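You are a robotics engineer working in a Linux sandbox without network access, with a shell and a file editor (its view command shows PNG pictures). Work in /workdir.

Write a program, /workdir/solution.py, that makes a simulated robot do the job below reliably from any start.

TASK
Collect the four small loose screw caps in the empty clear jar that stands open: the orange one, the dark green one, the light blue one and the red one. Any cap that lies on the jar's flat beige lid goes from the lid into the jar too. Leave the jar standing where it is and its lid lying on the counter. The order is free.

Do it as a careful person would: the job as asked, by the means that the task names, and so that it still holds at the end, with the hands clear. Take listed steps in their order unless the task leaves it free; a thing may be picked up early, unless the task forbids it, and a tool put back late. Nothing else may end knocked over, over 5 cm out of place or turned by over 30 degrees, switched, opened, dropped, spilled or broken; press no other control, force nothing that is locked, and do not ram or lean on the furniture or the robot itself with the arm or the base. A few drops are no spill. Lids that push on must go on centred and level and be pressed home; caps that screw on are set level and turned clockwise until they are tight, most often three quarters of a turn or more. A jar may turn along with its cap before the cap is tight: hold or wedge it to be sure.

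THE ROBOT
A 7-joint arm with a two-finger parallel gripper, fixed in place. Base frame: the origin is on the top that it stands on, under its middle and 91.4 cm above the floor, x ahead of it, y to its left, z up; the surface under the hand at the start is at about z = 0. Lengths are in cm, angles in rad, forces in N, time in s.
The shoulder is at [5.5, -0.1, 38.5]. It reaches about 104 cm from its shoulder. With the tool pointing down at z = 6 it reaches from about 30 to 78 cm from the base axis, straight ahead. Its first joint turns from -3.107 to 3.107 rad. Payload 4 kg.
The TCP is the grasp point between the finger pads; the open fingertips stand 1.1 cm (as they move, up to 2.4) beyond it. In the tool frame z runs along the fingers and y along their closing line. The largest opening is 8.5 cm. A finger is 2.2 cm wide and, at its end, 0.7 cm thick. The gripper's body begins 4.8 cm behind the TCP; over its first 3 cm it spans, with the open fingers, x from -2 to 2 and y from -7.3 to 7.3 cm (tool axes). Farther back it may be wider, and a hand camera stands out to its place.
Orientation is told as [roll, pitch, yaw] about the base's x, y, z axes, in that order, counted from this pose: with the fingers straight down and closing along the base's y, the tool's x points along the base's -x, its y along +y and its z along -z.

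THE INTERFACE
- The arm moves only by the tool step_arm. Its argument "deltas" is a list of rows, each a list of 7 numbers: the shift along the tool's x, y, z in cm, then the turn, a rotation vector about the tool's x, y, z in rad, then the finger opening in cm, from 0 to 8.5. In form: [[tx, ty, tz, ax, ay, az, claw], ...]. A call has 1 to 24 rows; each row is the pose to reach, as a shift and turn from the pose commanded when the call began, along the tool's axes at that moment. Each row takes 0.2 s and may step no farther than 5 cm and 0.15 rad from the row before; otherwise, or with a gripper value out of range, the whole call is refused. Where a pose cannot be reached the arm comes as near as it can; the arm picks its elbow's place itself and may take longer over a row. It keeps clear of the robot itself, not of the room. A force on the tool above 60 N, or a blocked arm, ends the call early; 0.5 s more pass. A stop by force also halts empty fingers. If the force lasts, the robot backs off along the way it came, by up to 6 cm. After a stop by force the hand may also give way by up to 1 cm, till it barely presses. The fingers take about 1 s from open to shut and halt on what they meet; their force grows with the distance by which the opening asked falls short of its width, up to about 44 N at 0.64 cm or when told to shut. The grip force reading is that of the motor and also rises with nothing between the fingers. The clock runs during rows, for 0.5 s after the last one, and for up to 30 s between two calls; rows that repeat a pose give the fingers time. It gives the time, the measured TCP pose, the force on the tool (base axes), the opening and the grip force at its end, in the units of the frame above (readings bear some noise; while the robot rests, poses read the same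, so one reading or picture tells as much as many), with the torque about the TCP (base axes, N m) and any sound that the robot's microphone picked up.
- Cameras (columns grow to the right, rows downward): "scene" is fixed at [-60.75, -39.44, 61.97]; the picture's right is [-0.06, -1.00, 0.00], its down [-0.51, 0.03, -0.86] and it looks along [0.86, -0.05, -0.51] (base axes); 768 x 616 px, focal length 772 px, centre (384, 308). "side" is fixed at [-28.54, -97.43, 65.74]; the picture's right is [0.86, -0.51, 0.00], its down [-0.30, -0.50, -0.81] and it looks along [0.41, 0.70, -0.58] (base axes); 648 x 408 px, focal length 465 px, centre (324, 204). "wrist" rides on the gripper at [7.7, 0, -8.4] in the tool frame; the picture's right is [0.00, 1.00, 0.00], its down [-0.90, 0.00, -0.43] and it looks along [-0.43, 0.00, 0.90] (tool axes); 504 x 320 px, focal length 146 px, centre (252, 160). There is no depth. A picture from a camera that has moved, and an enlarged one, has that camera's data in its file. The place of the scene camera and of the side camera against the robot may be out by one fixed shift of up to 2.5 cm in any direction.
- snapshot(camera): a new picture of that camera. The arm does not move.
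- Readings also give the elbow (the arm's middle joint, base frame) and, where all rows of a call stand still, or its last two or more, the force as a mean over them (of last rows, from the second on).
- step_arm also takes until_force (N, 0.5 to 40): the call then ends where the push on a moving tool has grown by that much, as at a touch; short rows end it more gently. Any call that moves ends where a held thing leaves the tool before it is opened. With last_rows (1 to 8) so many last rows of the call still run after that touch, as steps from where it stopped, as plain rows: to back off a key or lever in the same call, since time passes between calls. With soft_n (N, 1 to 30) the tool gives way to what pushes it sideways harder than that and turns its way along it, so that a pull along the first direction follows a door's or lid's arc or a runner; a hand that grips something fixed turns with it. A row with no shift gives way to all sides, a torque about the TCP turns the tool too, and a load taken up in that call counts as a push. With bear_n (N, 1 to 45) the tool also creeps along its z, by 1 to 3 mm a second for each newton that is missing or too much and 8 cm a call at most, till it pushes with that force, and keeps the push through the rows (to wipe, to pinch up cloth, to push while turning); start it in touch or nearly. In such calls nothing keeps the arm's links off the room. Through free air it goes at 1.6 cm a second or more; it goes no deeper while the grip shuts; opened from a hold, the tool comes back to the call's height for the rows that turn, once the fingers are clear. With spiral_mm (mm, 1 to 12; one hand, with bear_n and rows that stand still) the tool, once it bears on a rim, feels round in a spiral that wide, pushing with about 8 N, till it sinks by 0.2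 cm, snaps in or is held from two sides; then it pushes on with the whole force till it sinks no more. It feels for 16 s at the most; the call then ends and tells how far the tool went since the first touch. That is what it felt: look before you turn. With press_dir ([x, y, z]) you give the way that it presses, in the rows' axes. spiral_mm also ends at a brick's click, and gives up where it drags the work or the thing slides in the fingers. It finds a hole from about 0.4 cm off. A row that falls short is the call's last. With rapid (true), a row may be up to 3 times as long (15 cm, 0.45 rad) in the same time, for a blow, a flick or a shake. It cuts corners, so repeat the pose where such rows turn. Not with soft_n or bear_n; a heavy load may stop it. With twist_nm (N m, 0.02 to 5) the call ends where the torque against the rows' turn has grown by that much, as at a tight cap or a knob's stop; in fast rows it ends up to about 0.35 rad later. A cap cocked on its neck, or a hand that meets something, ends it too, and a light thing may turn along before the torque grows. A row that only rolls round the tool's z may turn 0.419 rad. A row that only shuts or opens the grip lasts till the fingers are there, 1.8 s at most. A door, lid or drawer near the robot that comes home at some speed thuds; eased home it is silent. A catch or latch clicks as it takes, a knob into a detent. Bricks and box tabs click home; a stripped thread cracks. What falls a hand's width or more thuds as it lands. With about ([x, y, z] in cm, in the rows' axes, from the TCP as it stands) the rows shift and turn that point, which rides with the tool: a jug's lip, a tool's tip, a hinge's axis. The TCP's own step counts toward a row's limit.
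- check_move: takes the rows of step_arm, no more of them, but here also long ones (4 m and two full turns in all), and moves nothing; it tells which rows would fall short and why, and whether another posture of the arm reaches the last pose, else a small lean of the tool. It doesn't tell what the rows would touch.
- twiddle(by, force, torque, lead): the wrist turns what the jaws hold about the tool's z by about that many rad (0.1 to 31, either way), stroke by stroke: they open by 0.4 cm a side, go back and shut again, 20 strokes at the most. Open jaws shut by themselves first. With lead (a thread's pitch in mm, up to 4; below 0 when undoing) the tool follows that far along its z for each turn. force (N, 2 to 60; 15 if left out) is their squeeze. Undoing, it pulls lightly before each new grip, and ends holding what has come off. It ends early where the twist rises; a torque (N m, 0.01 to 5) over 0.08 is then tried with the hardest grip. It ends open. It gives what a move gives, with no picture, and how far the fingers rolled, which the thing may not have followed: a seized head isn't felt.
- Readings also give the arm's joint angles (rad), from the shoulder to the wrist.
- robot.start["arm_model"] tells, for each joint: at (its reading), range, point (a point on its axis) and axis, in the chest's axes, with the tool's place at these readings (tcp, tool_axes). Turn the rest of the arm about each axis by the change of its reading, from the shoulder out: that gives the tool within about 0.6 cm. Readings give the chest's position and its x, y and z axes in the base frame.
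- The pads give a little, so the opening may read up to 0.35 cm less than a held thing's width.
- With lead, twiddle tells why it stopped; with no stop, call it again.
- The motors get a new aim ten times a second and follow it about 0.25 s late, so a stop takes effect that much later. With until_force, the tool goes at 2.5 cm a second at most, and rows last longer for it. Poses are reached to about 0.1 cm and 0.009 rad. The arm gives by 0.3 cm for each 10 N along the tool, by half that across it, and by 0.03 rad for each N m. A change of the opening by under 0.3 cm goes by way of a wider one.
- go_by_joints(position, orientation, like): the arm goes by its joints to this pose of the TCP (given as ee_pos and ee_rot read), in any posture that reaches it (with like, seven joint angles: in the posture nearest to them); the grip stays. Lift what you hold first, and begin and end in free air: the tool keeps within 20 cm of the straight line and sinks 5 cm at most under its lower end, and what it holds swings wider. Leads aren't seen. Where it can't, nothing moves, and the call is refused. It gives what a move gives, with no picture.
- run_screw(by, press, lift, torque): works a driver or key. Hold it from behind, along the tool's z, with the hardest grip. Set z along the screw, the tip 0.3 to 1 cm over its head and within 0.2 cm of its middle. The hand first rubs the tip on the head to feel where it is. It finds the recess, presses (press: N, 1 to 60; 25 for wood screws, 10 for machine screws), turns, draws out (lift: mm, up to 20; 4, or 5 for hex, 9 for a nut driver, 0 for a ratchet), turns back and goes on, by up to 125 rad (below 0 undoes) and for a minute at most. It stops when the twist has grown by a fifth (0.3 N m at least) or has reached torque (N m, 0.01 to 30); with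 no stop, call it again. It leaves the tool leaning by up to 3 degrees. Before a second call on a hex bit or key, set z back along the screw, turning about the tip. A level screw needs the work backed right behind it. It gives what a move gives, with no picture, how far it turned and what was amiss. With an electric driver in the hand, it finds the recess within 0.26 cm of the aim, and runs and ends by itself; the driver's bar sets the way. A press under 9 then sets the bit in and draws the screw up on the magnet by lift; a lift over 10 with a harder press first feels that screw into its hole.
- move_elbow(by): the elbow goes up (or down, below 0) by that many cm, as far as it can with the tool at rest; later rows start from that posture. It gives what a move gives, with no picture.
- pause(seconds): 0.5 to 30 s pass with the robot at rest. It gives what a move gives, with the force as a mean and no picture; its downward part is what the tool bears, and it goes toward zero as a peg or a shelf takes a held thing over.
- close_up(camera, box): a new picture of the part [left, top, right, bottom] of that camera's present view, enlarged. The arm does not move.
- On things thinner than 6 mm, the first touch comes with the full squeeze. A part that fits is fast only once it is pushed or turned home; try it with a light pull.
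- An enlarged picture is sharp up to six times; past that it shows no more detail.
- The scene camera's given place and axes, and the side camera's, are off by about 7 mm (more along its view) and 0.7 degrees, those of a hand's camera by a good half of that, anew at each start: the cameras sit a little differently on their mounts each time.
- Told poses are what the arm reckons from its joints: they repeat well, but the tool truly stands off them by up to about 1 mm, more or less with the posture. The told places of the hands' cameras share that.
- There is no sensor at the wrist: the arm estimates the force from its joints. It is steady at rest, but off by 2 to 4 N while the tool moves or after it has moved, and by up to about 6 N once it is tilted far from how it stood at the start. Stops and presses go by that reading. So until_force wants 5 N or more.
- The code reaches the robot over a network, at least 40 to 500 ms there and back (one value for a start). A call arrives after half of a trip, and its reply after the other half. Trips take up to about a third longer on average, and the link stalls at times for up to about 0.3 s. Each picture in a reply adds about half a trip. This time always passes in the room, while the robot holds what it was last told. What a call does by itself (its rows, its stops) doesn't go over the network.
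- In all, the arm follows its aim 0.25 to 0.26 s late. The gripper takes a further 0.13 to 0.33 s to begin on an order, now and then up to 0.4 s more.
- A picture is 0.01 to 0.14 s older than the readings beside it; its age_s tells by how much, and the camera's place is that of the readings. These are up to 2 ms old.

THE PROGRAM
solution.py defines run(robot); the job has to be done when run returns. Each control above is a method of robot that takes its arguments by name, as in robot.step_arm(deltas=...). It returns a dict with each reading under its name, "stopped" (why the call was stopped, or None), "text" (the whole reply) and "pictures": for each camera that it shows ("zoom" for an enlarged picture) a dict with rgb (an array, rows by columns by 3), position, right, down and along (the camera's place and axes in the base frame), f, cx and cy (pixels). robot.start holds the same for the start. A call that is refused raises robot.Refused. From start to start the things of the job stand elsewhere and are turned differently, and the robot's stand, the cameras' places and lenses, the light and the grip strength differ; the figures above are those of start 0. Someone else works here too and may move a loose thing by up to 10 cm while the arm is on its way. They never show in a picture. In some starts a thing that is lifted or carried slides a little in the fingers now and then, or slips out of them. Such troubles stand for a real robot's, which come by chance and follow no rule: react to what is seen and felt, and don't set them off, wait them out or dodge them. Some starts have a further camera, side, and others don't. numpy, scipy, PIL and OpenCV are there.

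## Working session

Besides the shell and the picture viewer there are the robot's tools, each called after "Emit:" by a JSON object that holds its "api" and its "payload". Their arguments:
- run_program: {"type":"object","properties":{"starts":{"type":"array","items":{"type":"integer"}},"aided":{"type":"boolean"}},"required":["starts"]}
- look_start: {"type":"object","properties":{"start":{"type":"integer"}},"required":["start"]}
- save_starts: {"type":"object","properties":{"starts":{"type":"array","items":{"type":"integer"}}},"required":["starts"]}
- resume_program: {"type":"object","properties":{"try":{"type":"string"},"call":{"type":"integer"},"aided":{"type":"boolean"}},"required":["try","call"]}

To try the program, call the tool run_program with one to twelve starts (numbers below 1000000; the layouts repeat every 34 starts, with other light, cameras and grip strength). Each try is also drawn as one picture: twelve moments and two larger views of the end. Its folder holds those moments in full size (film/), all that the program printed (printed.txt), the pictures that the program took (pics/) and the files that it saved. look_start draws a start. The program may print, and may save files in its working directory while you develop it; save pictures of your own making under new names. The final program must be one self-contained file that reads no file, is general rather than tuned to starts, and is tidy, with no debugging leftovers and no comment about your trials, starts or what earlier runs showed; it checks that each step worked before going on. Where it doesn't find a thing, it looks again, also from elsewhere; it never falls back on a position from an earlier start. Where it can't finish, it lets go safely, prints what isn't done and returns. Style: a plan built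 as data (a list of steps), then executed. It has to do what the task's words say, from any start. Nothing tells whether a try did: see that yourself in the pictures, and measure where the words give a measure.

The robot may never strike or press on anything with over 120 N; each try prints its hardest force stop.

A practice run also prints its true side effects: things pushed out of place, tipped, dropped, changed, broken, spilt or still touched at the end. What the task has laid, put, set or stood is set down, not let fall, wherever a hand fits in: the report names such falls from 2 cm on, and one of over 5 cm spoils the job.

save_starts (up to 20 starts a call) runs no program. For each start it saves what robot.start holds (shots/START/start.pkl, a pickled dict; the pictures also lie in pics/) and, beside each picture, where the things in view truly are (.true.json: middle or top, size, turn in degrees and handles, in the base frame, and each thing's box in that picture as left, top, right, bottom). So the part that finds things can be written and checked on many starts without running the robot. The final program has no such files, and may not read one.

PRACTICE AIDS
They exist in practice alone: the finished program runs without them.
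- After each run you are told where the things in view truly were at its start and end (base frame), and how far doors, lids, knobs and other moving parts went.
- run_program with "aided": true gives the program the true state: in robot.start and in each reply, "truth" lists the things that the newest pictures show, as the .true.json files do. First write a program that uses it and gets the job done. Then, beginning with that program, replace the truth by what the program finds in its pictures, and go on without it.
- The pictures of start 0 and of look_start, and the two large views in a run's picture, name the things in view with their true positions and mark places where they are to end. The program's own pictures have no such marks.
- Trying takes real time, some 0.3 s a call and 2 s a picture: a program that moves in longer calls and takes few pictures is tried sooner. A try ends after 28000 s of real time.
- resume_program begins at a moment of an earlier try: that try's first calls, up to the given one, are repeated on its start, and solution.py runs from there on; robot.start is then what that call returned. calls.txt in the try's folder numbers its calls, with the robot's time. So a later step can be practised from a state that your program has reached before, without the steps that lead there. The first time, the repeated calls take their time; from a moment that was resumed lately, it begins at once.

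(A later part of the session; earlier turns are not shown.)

Emit:
{"api": "run_program", "payload": {"starts": [312,313,314,315,316,317,318,319,320,321,322,323]}}

```text
start 312: the program ran to its end; ended at 131 s after 77 calls; force stops 0; side effects: none; picture: runs/017_start312/film.png
truly, at the start (base frame, cm): orange bottle cap middle [3.0, -37.0, 2.3], turned -90.0 degrees; clear jar middle [1.0, -52.0, 7.9], turned -90.0 degrees; lid middle [3.0, -33.2, 2.3], turned -90.0 degrees; lid middle [-6.0, -42.0, 0.9], turned -90.0 degrees; lid middle [0.0, -64.0, 1.4], turned -90.0 degrees; kettle lid middle [33.0, -28.6, 21.5], turned to -0.0 degrees (shut 0.0, open 82.0); lid middle [41.5, -50.0, 15.4], turned -90.0 degrees; kettle switch middle [23.3, -33.8, 3.8], turned to 0.0 degrees (shut 0.0, open 14.0); kettle middle [33.0, -31.4, 11.4], turned -90.0 degrees; lid middle [3.0, -35.0, 0.8], turned -90.0 degrees; kitchen scale middle [23.0, -57.0, 0.9], turned -90.0 degrees; kitchen scale tare button middle [14.4, -62.5, 1.9], slid to -0.0 (shut 0.0, open 0.2); jar of rice middle [41.5, -50.0, 7.9], turned -90.0 degrees; oil bottle middle [40.9, -60.2, 10.9], turned -84.0 degrees
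truly, at the end (base frame, cm): orange bottle cap middle [1.1, -52.1, 7.4], turned -95.0 degrees; clear jar middle [1.0, -52.0, 7.9], turned -90.0 degrees; lid middle [1.2, -52.0, 5.8], turned -90.0 degrees; lid middle [0.8, -52.1, 1.3], turned -88.0 degrees; lid middle [1.0, -52.0, 3.6], turned -94.0 degrees; kitchen scale tare button middle [14.4, -62.5, 1.9], slid to -0.0 (shut 0.0, open 0.2); slice of bread middle [16.9, -77.0, 1.9]; kitchen scale middle [23.0, -57.0, 0.9], turned -90.0 degrees; bread board middle [17.0, -77.0, 0.6], turned -90.0 degrees; lid middle [3.0, -35.0, 0.7], turned -90.0 degrees
truly, parts that move: kettle lid turns from 0 (shut) to 82 (open) degrees: -0 at the start, -0 to -0 on the way, -0 at the end; kettle switch turns from 0 (shut) to 14 (open) degrees: 0 at the start, 0 to 0 on the way, 0 at the end; kitchen scale tare button slides from 0 (shut) to 2 (open) mm: -0 at the start, -0 to -0 on the way, -0 at the end; toaster browning dial turns from 0 (shut) to 250 (open) degrees: 100 at the start, 100 to 100 on the way, 100 at the end; toaster cancel button slides from 0 (shut) to 2 (open) mm: -0 at the start, -0 to -0 on the way, -0 at the end; plate drawer slides from 0 (shut) to 450 (open) mm: 0 at the start, 0 to 0 on the way, 0 at the end
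All four caps are in the jar.

start 313: the program ran to its end; ended at 147 s after 78 calls; force stops 0; side effects: none; picture: runs/017_start313/film.png
truly, at the start (base frame, cm): orange bottle cap middle [3.0, -42.0, 2.3], turned -90.0 degrees; clear jar middle [1.0, -57.0, 7.9], turned -90.0 degrees; lid middle [3.0, -38.2, 2.3], turned -90.0 degrees; lid middle [-6.0, -47.0, 0.9], turned -90.0 degrees; lid middle [0.0, -69.0, 1.4], turned -90.0 degrees; kettle lid middle [33.0, -33.6, 21.5], turned to -0.0 degrees (shut 0.0, open 82.0); kettle base plug middle [48.8, -24.0, 21.6], turned -90.0 degrees; kettle middle [33.0, -36.4, 11.4], turned -90.0 degrees; lid middle [41.5, -55.0, 15.4], turned -90.0 degrees; kettle switch middle [23.3, -38.8, 3.8], turned to 0.0 degrees (shut 0.0, open 14.0); lid middle [40.0, -13.0, 13.4], turned -90.0 degrees; kettle base middle [33.0, -33.2, 1.2], turned -90.0 degrees; kettle base cord middle [46.4, -24.6, 6.8]; jar of rice middle [41.5, -55.0, 7.9], turned -90.0 degrees; jar of ground coffee middle [40.0, -13.0, 6.9], turned -90.0 degrees; measuring jug middle [22.0, -10.0, 7.3], turned -70.0 degrees
truly, at the end (base frame, cm): orange bottle cap middle [2.0, -58.9, 2.6], turned -140.0 degrees; clear jar middle [1.0, -57.0, 7.9], turned -90.0 degrees; lid middle [2.1, -58.9, 1.2], turned 60.0 degrees; lid middle [1.8, -55.0, 1.3], turned -87.0 degrees; lid middle [-0.9, -57.3, 2.2], turned -36.0 degrees; kitchen scale tare button middle [14.4, -67.5, 1.9], slid to -0.0 (shut 0.0, open 0.2); slice of bread middle [16.9, -82.0, 1.9]; kitchen scale middle [23.0, -62.0, 0.9], turned -90.0 degrees; bread board middle [17.0, -82.0, 0.6], turned -90.0 degrees; lid middle [3.0, -40.0, 0.7], turned -90.0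 degrees; lid middle [41.5, -55.0, 15.4], turned -90.0 degrees
truly, parts that move: kettle lid turns from 0 (shut) to 82 (open) degrees: -0 at the start, -0 to -0 on the way, -0 at the end; kettle switch turns from 0 (shut) to 14 (open) degrees: 0 at the start, 0 to 0 on the way, 0 at the end; kitchen scale tare button slides from 0 (shut) to 2 (open) mm: -0 at the start, -0 to -0 on the way, -0 at the end; toaster cancel button slides from 0 (shut) to 2 (open) mm: -0 at the start, -0 to -0 on the way, -0 at the end; toaster browning dial turns from 0 (shut) to 250 (open) degrees: 100 at the start, 100 to 100 on the way, 100 at the end; plate drawer slides from 0 (shut) to 450 (open) mm: 0 at the start, 0 to 0 on the way, 0 at the end
All four caps are in the jar.

start 314: the program ran to its end; ended at 129 s after 77 calls; force stops 0; side effects: none; picture: runs/017_start314/film.png
truly, at the start (base frame, cm): orange bottle cap middle [3.0, -37.0, 2.3], turned -90.0 degrees; clear jar middle [1.0, -52.0, 7.9], turned -90.0 degrees; lid middle [3.0, -33.2, 2.3], turned -90.0 degrees; lid middle [-6.0, -42.0, 0.9], turned -90.0 degrees; lid middle [0.0, -64.0, 1.4], turned -90.0 degrees; lid middle [3.0, -35.0, 0.8], turned -90.0 degrees; kettle lid middle [33.0, -28.6, 21.5], turned to -0.0 degrees (shut 0.0, open 82.0)
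truly, at the end (base frame, cm): orange bottle cap middle [-1.4, -50.1, 1.7], turned 29.0 degrees; clear jar middle [1.0, -52.0, 7.9], turned -90.0 degrees; lid middle [3.3, -49.8, 2.0], turned -43.0 degrees; lid middle [1.1, -52.1, 1.3], turned -88.0 degrees; lid middle [-0.3, -53.6, 3.4], turned -89.0 degrees; kitchen scale tare button middle [14.4, -62.5, 1.9], slid to -0.0 (shut 0.0, open 0.2); slice of bread middle [16.9, -77.0, 1.9]; kitchen scale middle [23.0, -57.0, 0.9], turned -90.0 degrees; bread board middle [17.0, -77.0, 0.6], turned -90.0 degrees; lid middle [3.0, -35.0, 0.7], turned -90.0 degrees
truly, parts that move: kettle lid turns from 0 (shut) to 82 (open) degrees: -0 at the start, -0 to -0 on the way, -0 at the end; kettle switch turns from 0 (shut) to 14 (open) degrees: 0 at the start, 0 to 0 on the way, 0 at the end; kitchen scale tare button slides from 0 (shut) to 2 (open) mm: -0 at the start, -0 to -0 on the way, -0 at the end; toaster cancel button slides from 0 (shut) to 2 (open) mm: -0 at the start, -0 to -0 on the way, -0 at the end; toaster browning dial turns from 0 (shut) to 250 (open) degrees: 100 at the start, 100 to 100 on the way, 100 at the end; plate drawer slides from 0 (shut) to 450 (open) mm: 0 at the start, 0 to 0 on the way, 0 at the end
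All four caps are in the jar.

start 315: the program ran to its end; ended at 160 s after 77 calls; force stops 0; side effects: none; picture: runs/017_start315/film.png
truly, at the start (base frame, cm): orange bottle cap middle [3.0, -37.0, 2.3], turned -90.0 degrees; clear jar middle [1.0, -52.0, 7.9], turned -90.0 degrees; lid middle [3.0, -33.2, 2.3], turned -90.0 degrees; lid middle [-6.0, -42.0, 0.9], turned -90.0 degrees; lid middle [0.0, -64.0, 1.4], turned -90.0 degrees; lid middle [3.0, -35.0, 0.8], turned -90.0 degrees
truly, at the end (base frame, cm): orange bottle cap middle [-0.7, -54.3, 3.6], turned -6.0 degrees; clear jar middle [1.0, -52.0, 7.9], turned -90.0 degrees; lid middle [2.5, -49.3, 2.6], turned -53.0 degrees; lid middle [0.0, -54.0, 1.4], turned -92.0 degrees; lid middle [1.5, -51.2, 2.4], turned -55.0 degrees; kitchen scale tare button middle [14.4, -62.5, 1.9], slid to -0.0 (shut 0.0, open 0.2); slice of bread middle [16.9, -77.0, 1.9]; kitchen scale middle [23.0, -57.0, 0.9], turned -90.0 degrees; bread board middle [17.0, -77.0, 0.6], turned -90.0 degrees; lid middle [3.0, -35.0, 0.7], turned -90.0 degrees
truly, parts that move: kettle lid turns from 0 (shut) to 82 (open) degrees: -0 at the start, -0 to -0 on the way, -0 at the end; kettle switch turns from 0 (shut) to 14 (open) degrees: 0 at the start, 0 to 0 on the way, 0 at the end; kitchen scale tare button slides from 0 (shut) to 2 (open) mm: -0 at the start, -0 to -0 on the way, -0 at the end; toaster cancel button slides from 0 (shut) to 2 (open) mm: -0 at the start, -0 to -0 on the way, -0 at the end; toaster browning dial turns from 0 (shut) to 250 (open) degrees: 100 at the start, 100 to 100 on the way, 100 at the end
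All four caps are in the jar.

start 316: the program ran to its end; ended at 146 s after 77 calls; force stops 0; side effects: none; picture: runs/017_start316/film.png
truly, at the start (base frame, cm): orange bottle cap middle [3.0, -37.0, 2.3], turned -90.0 degrees; clear jar middle [1.0, -52.0, 7.9], turned -90.0 degrees; lid middle [3.0, -33.2, 2.3], turned -90.0 degrees; lid middle [-6.0, -42.0, 0.9], turned -90.0 degrees; lid middle [0.0, -64.0, 1.4], turned -90.0 degrees
truly, at the end (base frame, cm): orange bottle cap middle [0.7, -52.9, 3.0], turned -110.0 degrees; clear jar middle [1.0, -52.0, 7.9], turned -90.0 degrees; lid middle [-0.2, -55.0, 2.0], turned -25.0 degrees; lid middle [0.9, -51.9, 1.3], turned -88.0 degrees; lid middle [1.9, -49.8, 4.0], turned 25.0 degrees; kitchen scale tare button middle [14.4, -62.5, 1.9], slid to -0.0 (shut 0.0, open 0.2); slice of bread middle [16.9, -77.0, 1.9]; kitchen scale middle [23.0, -57.0, 0.9], turned -90.0 degrees; bread board middle [17.0, -77.0, 0.6], turned -90.0 degrees; lid middle [3.0, -35.0, 0.7], turned -90.0 degrees; lid middle [41.5, -50.0, 15.4], turned -90.0 degrees
truly, parts that move: kettle lid turns from 0 (shut) to 82 (open) degrees: -0 at the start, -0 to -0 on the way, -0 at the end; kettle switch turns from 0 (shut) to 14 (open) degrees: 0 at the start, 0 to 0 on the way, 0 at the end; kitchen scale tare button slides from 0 (shut) to 2 (open) mm: -0 at the start, -0 to -0 on the way, -0 at the end; toaster browning dial turns from 0 (shut) to 250 (open) degrees: 100 at the start, 100 to 100 on the way, 100 at the end; toaster cancel button slides from 0 (shut) to 2 (open) mm: -0 at the start, -0 to -0 on the way, -0 at the end; plate drawer slides from 0 (shut) to 450 (open) mm: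 0 at the start, 0 to 0 on the way, 0 at the end
All four caps are in the jar.

start 317: the program ran to its end; ended at 143 s after 77 calls; force stops 0; side effects: none; picture: runs/017_start317/film.png
truly, at the start (base frame, cm): orange bottle cap middle [3.0, -32.0, 2.3], turned -90.0 degrees; clear jar middle [1.0, -47.0, 7.9], turned -90.0 degrees; lid middle [3.0, -28.2, 2.3], turned -90.0 degrees; lid middle [-6.0, -37.0, 0.9], turned -90.0 degrees; lid middle [0.0, -59.0, 1.4], turned -90.0 degrees
truly, at the end (base frame, cm): orange bottle cap middle [1.8, -44.4, 1.7], turned -14.0 degrees; clear jar middle [1.0, -47.0, 7.9], turned -90.0 degrees; lid middle [1.2, -47.0, 5.8], turned -90.0 degrees; lid middle [1.2, -47.2, 1.3], turned -88.0 degrees; lid middle [1.0, -46.9, 3.6], turned -95.0 degrees; kitchen scale tare button middle [14.4, -57.5, 1.9], slid to -0.0 (shut 0.0, open 0.2); slice of bread middle [16.9, -72.0, 1.9]; kitchen scale middle [23.0, -52.0, 0.9], turned -90.0 degrees; bread board middle [17.0, -72.0, 0.6], turned -90.0 degrees; lid middle [3.0, -30.0, 0.7], turned -90.0 degrees
truly, parts that move: kettle lid turns from 0 (shut) to 82 (open) degrees: -0 at the start, -0 to -0 on the way, -0 at the end; kettle switch turns from 0 (shut) to 14 (open) degrees: 0 at the start, 0 to 0 on the way, 0 at the end; kitchen scale tare button slides from 0 (shut) to 2 (open) mm: -0 at the start, -0 to -0 on the way, -0 at the end; toaster cancel button slides from 0 (shut) to 2 (open) mm: -0 at the start, -0 to -0 on the way, -0 at the end; toaster browning dial turns from 0 (shut) to 250 (open) degrees: 100 at the start, 100 to 100 on the way, 100 at the end
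All four caps are in the jar.

start 318: the program ran to its end; ended at 158 s after 77 calls; force stops 0; side effects: none; picture: runs/017_start318/film.png
truly, at the start (base frame, cm): orange bottle cap middle [3.0, -42.0, 2.3], turned -90.0 degrees; clear jar middle [1.0, -57.0, 7.9], turned -90.0 degrees; lid middle [3.0, -38.2, 2.3], turned -90.0 degrees; lid middle [-6.0, -47.0, 0.9], turned -90.0 degrees; lid middle [0.0, -69.0, 1.4], turned -90.0 degrees; kettle lid middle [33.1, -33.5, 21.5], turned to -0.0 degrees (shut 0.0, open 82.0); kettle middle [33.0, -36.3, 11.4], turned -90.0 degrees; kettle switch middle [23.3, -38.8, 3.8], turned to 0.0 degrees (shut 0.0, open 14.0); kettle base plug middle [48.8, -24.0, 21.6], turned -90.0 degrees; lid middle [3.0, -40.0, 0.8], turned -90.0 degrees; measuring jug middle [22.0, -10.0, 7.3], turned -70.0 degrees; lid middle [40.0, -13.0, 13.4], turned -90.0 degrees; kettle base middle [33.0, -33.2, 1.2], turned -90.0 degrees; lid middle [41.5, -55.0, 15.4], turned -90.0 degrees; kettle base cord middle [46.4, -24.6, 6.8]; jar of ground coffee middle [40.0, -13.0, 6.9], turned -90.0 degrees
truly, at the end (base frame, cm): orange bottle cap middle [1.1, -57.1, 7.4], turned -93.0 degrees; clear jar middle [1.0, -57.0, 7.9], turned -90.0 degrees; lid middle [1.1, -56.9, 5.8], turned -89.0 degrees; lid middle [0.9, -57.1, 1.3], turned -89.0 degrees; lid middle [1.2, -57.1, 3.6], turned -94.0 degrees; kitchen scale tare button middle [14.4, -67.5, 1.9], slid to -0.0 (shut 0.0, open 0.2); slice of bread middle [16.9, -82.0, 1.9]; kitchen scale middle [23.0, -62.0, 0.9], turned -90.0 degrees; bread board middle [17.0, -82.0, 0.6], turned -90.0 degrees; lid middle [3.0, -40.0, 0.7], turned -90.0 degrees
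truly, parts that move: kettle lid turns from 0 (shut) to 82 (open) degrees: -0 at the start, -0 to -0 on the way, -0 at the end; kettle switch turns from 0 (shut) to 14 (open) degrees: 0 at the start, 0 to 0 on the way, 0 at the end; kitchen scale tare button slides from 0 (shut) to 2 (open) mm: -0 at the start, -0 to -0 on the way, -0 at the end; toaster cancel button slides from 0 (shut) to 2 (open) mm: -0 at the start, -0 to -0 on the way, -0 at the end; toaster browning dial turns from 0 (shut) to 250 (open) degrees: 100 at the start, 100 to 100 on the way, 100 at the end
All four caps are in the jar.

start 319: the program ran to its end; ended at 159 s after 83 calls; force stops 0; side effects: none; picture: runs/017_start319/film.png
truly, at the start (base frame, cm): orange bottle cap middle [3.0, -37.0, 2.3], turned -90.0 degrees; clear jar middle [1.0, -52.0, 7.9], turned -90.0 degrees; lid middle [3.0, -33.2, 2.3], turned -90.0 degrees; lid middle [-6.0, -42.0, 0.9], turned -90.0 degrees; lid middle [0.0, -64.0, 1.4], turned -90.0 degrees; kettle lid middle [33.0, -28.6, 21.5], turned to -0.0 degrees (shut 0.0, open 82.0); lid middle [41.5, -50.0, 15.4], turned -90.0 degrees; kettle base plug middle [48.8, -19.0, 21.6], turned -90.0 degrees; jar of rice middle [41.5, -50.0, 7.9], turned -90.0 degrees; kettle middle [33.0, -31.4, 11.4], turned -90.0 degrees; oil bottle middle [41.4, -60.8, 10.9], turned -41.0 degrees; kettle switch middle [23.3, -33.8, 3.8], turned to 0.0 degrees (shut 0.0, open 14.0); kettle base cord middle [46.4, -19.6, 6.8]; kettle base middle [33.0, -28.2, 1.2], turned -90.0 degrees; kitchen scale middle [23.0, -57.0, 0.9], turned -90.0 degrees; lid middle [40.0, -8.0, 13.4], turned -90.0 degrees
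truly, at the end (base frame, cm): orange bottle cap middle [0.9, -51.8, 7.4], turned -95.0 degrees; clear jar middle [1.0, -52.0, 7.9], turned -90.0 degrees; lid middle [0.8, -52.0, 5.8], turned -90.0 degrees; lid middle [0.9, -51.9, 1.3], turned -89.0 degrees; lid middle [0.7, -51.9, 3.6], turned -95.0 degrees; kitchen scale tare button middle [14.4, -62.5, 1.9], slid to -0.0 (shut 0.0, open 0.2); slice of bread middle [16.9, -77.0, 1.9]; kitchen scale middle [23.0, -57.0, 0.9], turned -90.0 degrees; bread board middle [17.0, -77.0, 0.6], turned -90.0 degrees; lid middle [3.0, -35.0, 0.7], turned -90.0 degrees
truly, parts that move: kettle lid turns from 0 (shut) to 82 (open) degrees: -0 at the start, -0 to -0 on the way, -0 at the end; kettle switch turns from 0 (shut) to 14 (open) degrees: 0 at the start, 0 to 0 on the way, 0 at the end; kitchen scale tare button slides from 0 (shut) to 2 (open) mm: -0 at the start, -0 to -0 on the way, -0 at the end; toaster cancel button slides from 0 (shut) to 2 (open) mm: -0 at the start, -0 to -0 on the way, -0 at the end; toaster browning dial turns from 0 (shut) to 250 (open) degrees: 100 at the start, 100 to 100 on the way, 100 at the end
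All four caps are in the jar.

start 320: the program ran to its end; ended at 125 s after 77 calls; force stops 0; side effects: none; picture: runs/017_start320/film.png
truly, at the start (base frame, cm): orange bottle cap middle [3.0, -37.0, 2.3], turned -90.0 degrees; clear jar middle [1.0, -52.0, 7.9], turned -90.0 degrees; lid middle [3.0, -33.2, 2.3], turned -90.0 degrees; lid middle [-6.0, -42.0, 0.9], turned -90.0 degrees; lid middle [0.0, -64.0, 1.4], turned -90.0 degrees; kettle lid middle [33.0, -28.6, 21.5], turned to -0.0 degrees (shut 0.0, open 82.0); kettle switch middle [23.3, -33.8, 3.8], turned to 0.0 degrees (shut 0.0, open 14.0); kettle middle [33.0, -31.4, 11.4], turned -90.0 degrees; lid middle [3.0, -35.0, 0.8], turned -90.0 degrees; lid middle [41.5, -50.0, 15.4], turned -90.0 degrees; kettle base plug middle [48.8, -19.0, 21.6], turned -90.0 degrees; kettle base middle [33.0, -28.2, 1.2], turned -90.0 degrees; kitchen scale middle [23.0, -57.0, 0.9], turned -90.0 degrees; jar of rice middle [41.5, -50.0, 7.9], turned -90.0 degrees; measuring jug middle [22.0, -5.0, 7.3], turned -70.0 degrees; lid middle [40.0, -8.0, 13.4], turned -90.0 degrees
truly, at the end (base frame, cm): orange bottle cap middle [0.9, -50.5, 3.7], turned 109.0 degrees; clear jar middle [1.0, -52.0, 7.9], turned -90.0 degrees; lid middle [0.6, -48.9, 3.8], turned 110.0 degrees; lid middle [2.2, -50.5, 1.3], turned -89.0 degrees; lid middle [0.6, -54.2, 2.2], turned 138.0 degrees; kitchen scale tare button middle [14.4, -62.5, 1.9], slid to -0.0 (shut 0.0, open 0.2); slice of bread middle [16.9, -77.0, 1.9]; kitchen scale middle [23.0, -57.0, 0.9], turned -90.0 degrees; bread board middle [17.0, -77.0, 0.6], turned -90.0 degrees; lid middle [3.0, -35.0, 0.7], turned -90.0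 degrees
truly, parts that move: kettle lid turns from 0 (shut) to 82 (open) degrees: -0 at the start, -0 to -0 on the way, -0 at the end; kettle switch turns from 0 (shut) to 14 (open) degrees: 0 at the start, 0 to 0 on the way, 0 at the end; kitchen scale tare button slides from 0 (shut) to 2 (open) mm: -0 at the start, -0 to -0 on the way, -0 at the end; toaster cancel button slides from 0 (shut) to 2 (open) mm: -0 at the start, -0 to -0 on the way, -0 at the end; toaster browning dial turns from 0 (shut) to 250 (open) degrees: 100 at the start, 100 to 100 on the way, 100 at the end
All four caps are in the jar.

start 321: the program ran to its end; ended at 137 s after 77 calls; force stops 0; side effects: none; picture: runs/017_start321/film.png
truly, at the start (base frame, cm): orange bottle cap middle [3.0, -37.0, 2.3], turned -90.0 degrees; clear jar middle [1.0, -52.0, 7.9], turned -90.0 degrees; lid middle [3.0, -33.2, 2.3], turned -90.0 degrees; lid middle [-6.0, -42.0, 0.9], turned -90.0 degrees; lid middle [0.0, -64.0, 1.4], turned -90.0 degrees; lid middle [3.0, -35.0, 0.8], turned -90.0 degrees
truly, at the end (base frame, cm): orange bottle cap middle [0.8, -51.3, 7.4], turned -94.0 degrees; clear jar middle [1.0, -52.0, 7.9], turned -90.0 degrees; lid middle [1.0, -51.7, 5.8], turned -86.0 degrees; lid middle [1.0, -52.0, 1.3], turned -88.0 degrees; lid middle [1.1, -51.9, 3.6], turned -96.0 degrees; kitchen scale tare button middle [14.4, -62.5, 1.9], slid to -0.0 (shut 0.0, open 0.2); slice of bread middle [16.9, -77.0, 1.9]; kitchen scale middle [23.0, -57.0, 0.9], turned -90.0 degrees; bread board middle [17.0, -77.0, 0.6], turned -90.0 degrees; lid middle [3.0, -35.0, 0.7], turned -90.0 degrees
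truly, parts that move: kettle lid turns from 0 (shut) to 82 (open) degrees: -0 at the start, -0 to -0 on the way, -0 at the end; kettle switch turns from 0 (shut) to 14 (open) degrees: 0 at the start, 0 to 0 on the way, 0 at the end; kitchen scale tare button slides from 0 (shut) to 2 (open) mm: -0 at the start, -0 to -0 on the way, -0 at the end; toaster cancel button slides from 0 (shut) to 2 (open) mm: -0 at the start, -0 to -0 on the way, -0 at the end; toaster browning dial turns from 0 (shut) to 250 (open) degrees: 100 at the start, 100 to 100 on the way, 100 at the end; plate drawer slides from 0 (shut) to 450 (open) mm: 0 at the start, 0 to 0 on the way, 0 at the end
All four caps are in the jar.

start 322: the program ran to its end; ended at 130 s after 77 calls; force stops 0; side effects: none; picture: runs/017_start322/film.png
truly, at the start (base frame, cm): orange bottle cap middle [3.0, -32.0, 2.3], turned -90.0 degrees; clear jar middle [1.0, -47.0, 7.9], turned -90.0 degrees; lid middle [3.0, -28.2, 2.3], turned -90.0 degrees; lid middle [-6.0, -37.0, 0.9], turned -90.0 degrees; lid middle [0.0, -59.0, 1.4], turned -90.0 degrees; kettle lid middle [33.0, -23.6, 21.5], turned to -0.0 degrees (shut 0.0, open 82.0); kettle switch middle [23.3, -28.8, 3.8], turned to 0.0 degrees (shut 0.0, open 14.0); kettle middle [33.0, -26.4, 11.4], turned -90.0 degrees; lid middle [41.5, -45.0, 15.4], turned -90.0 degrees; lid middle [3.0, -30.0, 0.8], turned -90.0 degrees; kitchen scale middle [23.0, -52.0, 0.9], turned -90.0 degrees; jar of rice middle [41.5, -45.0, 7.9], turned -90.0 degrees; kettle base middle [33.0, -23.2, 1.2], turned -90.0 degrees; kettle base plug middle [48.8, -14.0, 21.6], turned -90.0 degrees; kitchen scale tare button middle [14.4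, -57.5, 1.9], slid to -0.0 (shut 0.0, open 0.2); lid middle [40.0, -3.0, 13.4], turned -90.0 degrees
truly, at the end (base frame, cm): orange bottle cap middle [1.1, -46.8, 7.4], turned -94.0 degrees; clear jar middle [1.0, -47.0, 7.9], turned -90.0 degrees; lid middle [0.1, -47.0, 5.8], turned -87.0 degrees; lid middle [0.9, -47.0, 1.3], turned -89.0 degrees; lid middle [0.9, -47.1, 3.6], turned -93.0 degrees; kitchen scale tare button middle [14.4, -57.5, 1.9], slid to -0.0 (shut 0.0, open 0.2); slice of bread middle [16.9, -72.0, 1.9]; kitchen scale middle [23.0, -52.0, 0.9], turned -90.0 degrees; bread board middle [17.0, -72.0, 0.6], turned -90.0 degrees; lid middle [3.0, -30.0, 0.7], turned -90.0 degrees
truly, parts that move: kettle lid turns from 0 (shut) to 82 (open) degrees: -0 at the start, -0 to -0 on the way, -0 at the end; kettle switch turns from 0 (shut) to 14 (open) degrees: 0 at the start, 0 to 0 on the way, 0 at the end; kitchen scale tare button slides from 0 (shut) to 2 (open) mm: -0 at the start, -0 to -0 on the way, -0 at the end; toaster cancel button slides from 0 (shut) to 2 (open) mm: -0 at the start, -0 to -0 on the way, -0 at the end; toaster browning dial turns from 0 (shut) to 250 (open) degrees: 100 at the start, 100 to 100 on the way, 100 at the end
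All four caps are in the jar.

start 323: the program ran to its end; ended at 157 s after 83 calls; force stops 0; side effects: none; picture: runs/017_start323/film.png
truly, at the start (base frame, cm): orange bottle cap middle [3.0, -37.0, 2.3], turned -90.0 degrees; clear jar middle [1.0, -52.0, 7.9], turned -90.0 degrees; lid middle [3.0, -33.2, 2.3], turned -90.0 degrees; lid middle [-6.0, -42.0, 0.9], turned -90.0 degrees; lid middle [0.0, -64.0, 1.4], turned -90.0 degrees; kettle lid middle [33.0, -28.6, 21.5], turned to -0.0 degrees (shut 0.0, open 82.0); lid middle [41.5, -50.0, 15.4], turned -90.0 degrees; kettle middle [33.0, -31.4, 11.4], turned -90.0 degrees; jar of rice middle [41.5, -50.0, 7.9], turned -90.0 degrees; kettle base plug middle [48.8, -19.0, 21.6], turned -90.0 degrees; kettle switch middle [23.3, -33.8, 3.8], turned to 0.0 degrees (shut 0.0, open 14.0); oil bottle middle [42.5, -61.0, 10.9], turned -90.0 degrees; kettle base middle [33.0, -28.2, 1.2], turned -90.0 degrees; kitchen scale middle [23.0, -57.0, 0.9], turned -90.0 degrees; kettle base cord middle [46.4, -19.6, 6.8]; lid middle [40.0, -8.0, 13.4], turned -90.0 degrees
truly, at the end (base frame, cm): orange bottle cap middle [1.0, -52.0, 7.4], turned -94.0 degrees; clear jar middle [1.0, -52.0, 7.9], turned -90.0 degrees; lid middle [1.1, -52.0, 5.8], turned -89.0 degrees; lid middle [1.0, -51.9, 1.3], turned -88.0 degrees; lid middle [1.0, -52.2, 3.6], turned -95.0 degrees; kitchen scale tare button middle [14.4, -62.5, 1.9], slid to -0.0 (shut 0.0, open 0.2); slice of bread middle [16.9, -77.0, 1.9]; kitchen scale middle [23.0, -57.0, 0.9], turned -90.0 degrees; bread board middle [17.0, -77.0, 0.6], turned -90.0 degrees; lid middle [3.0, -35.0, 0.7], turned -90.0 degrees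; lid middle [41.5, -50.0, 15.4], turned -90.0 degrees
truly, parts that move: kettle lid turns from 0 (shut) to 82 (open) degrees: -0 at the start, -0 to -0 on the way, -0 at the end; kettle switch turns from 0 (shut) to 14 (open) degrees: 0 at the start, 0 to 0 on the way, 0 at the end; kitchen scale tare button slides from 0 (shut) to 2 (open) mm: -0 at the start, -0 to -0 on the way, -0 at the end; toaster cancel button slides from 0 (shut) to 2 (open) mm: -0 at the start, -0 to -0 on the way, -0 at the end; toaster browning dial turns from 0 (shut) to 250 (open) degrees: 100 at the start, 100 to 100 on the way, 100 at the end
All four caps are in the jar.
```

```bash
cd /workdir && md5sum solution.py good_v2.py && wc -l solution.py && grep -nE "open\(|pickle|truth|imwrite|\.save\(|np\.load|import " solution.py
```

```text
043b3ce409170dc144707b09672802c6  solution.py
043b3ce409170dc144707b09672802c6  good_v2.py
861 solution.py
5:from collections import Counter
6:from contextlib import suppress
7:from dataclasses import dataclass, replace
8:from functools import cached_property
9:from itertools import combinations
10:from typing import Callable
12:import cv2
13:import numpy as np
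14:from scipy.optimize import least_squares
15:from scipy.spatial.transform import Rotation
```

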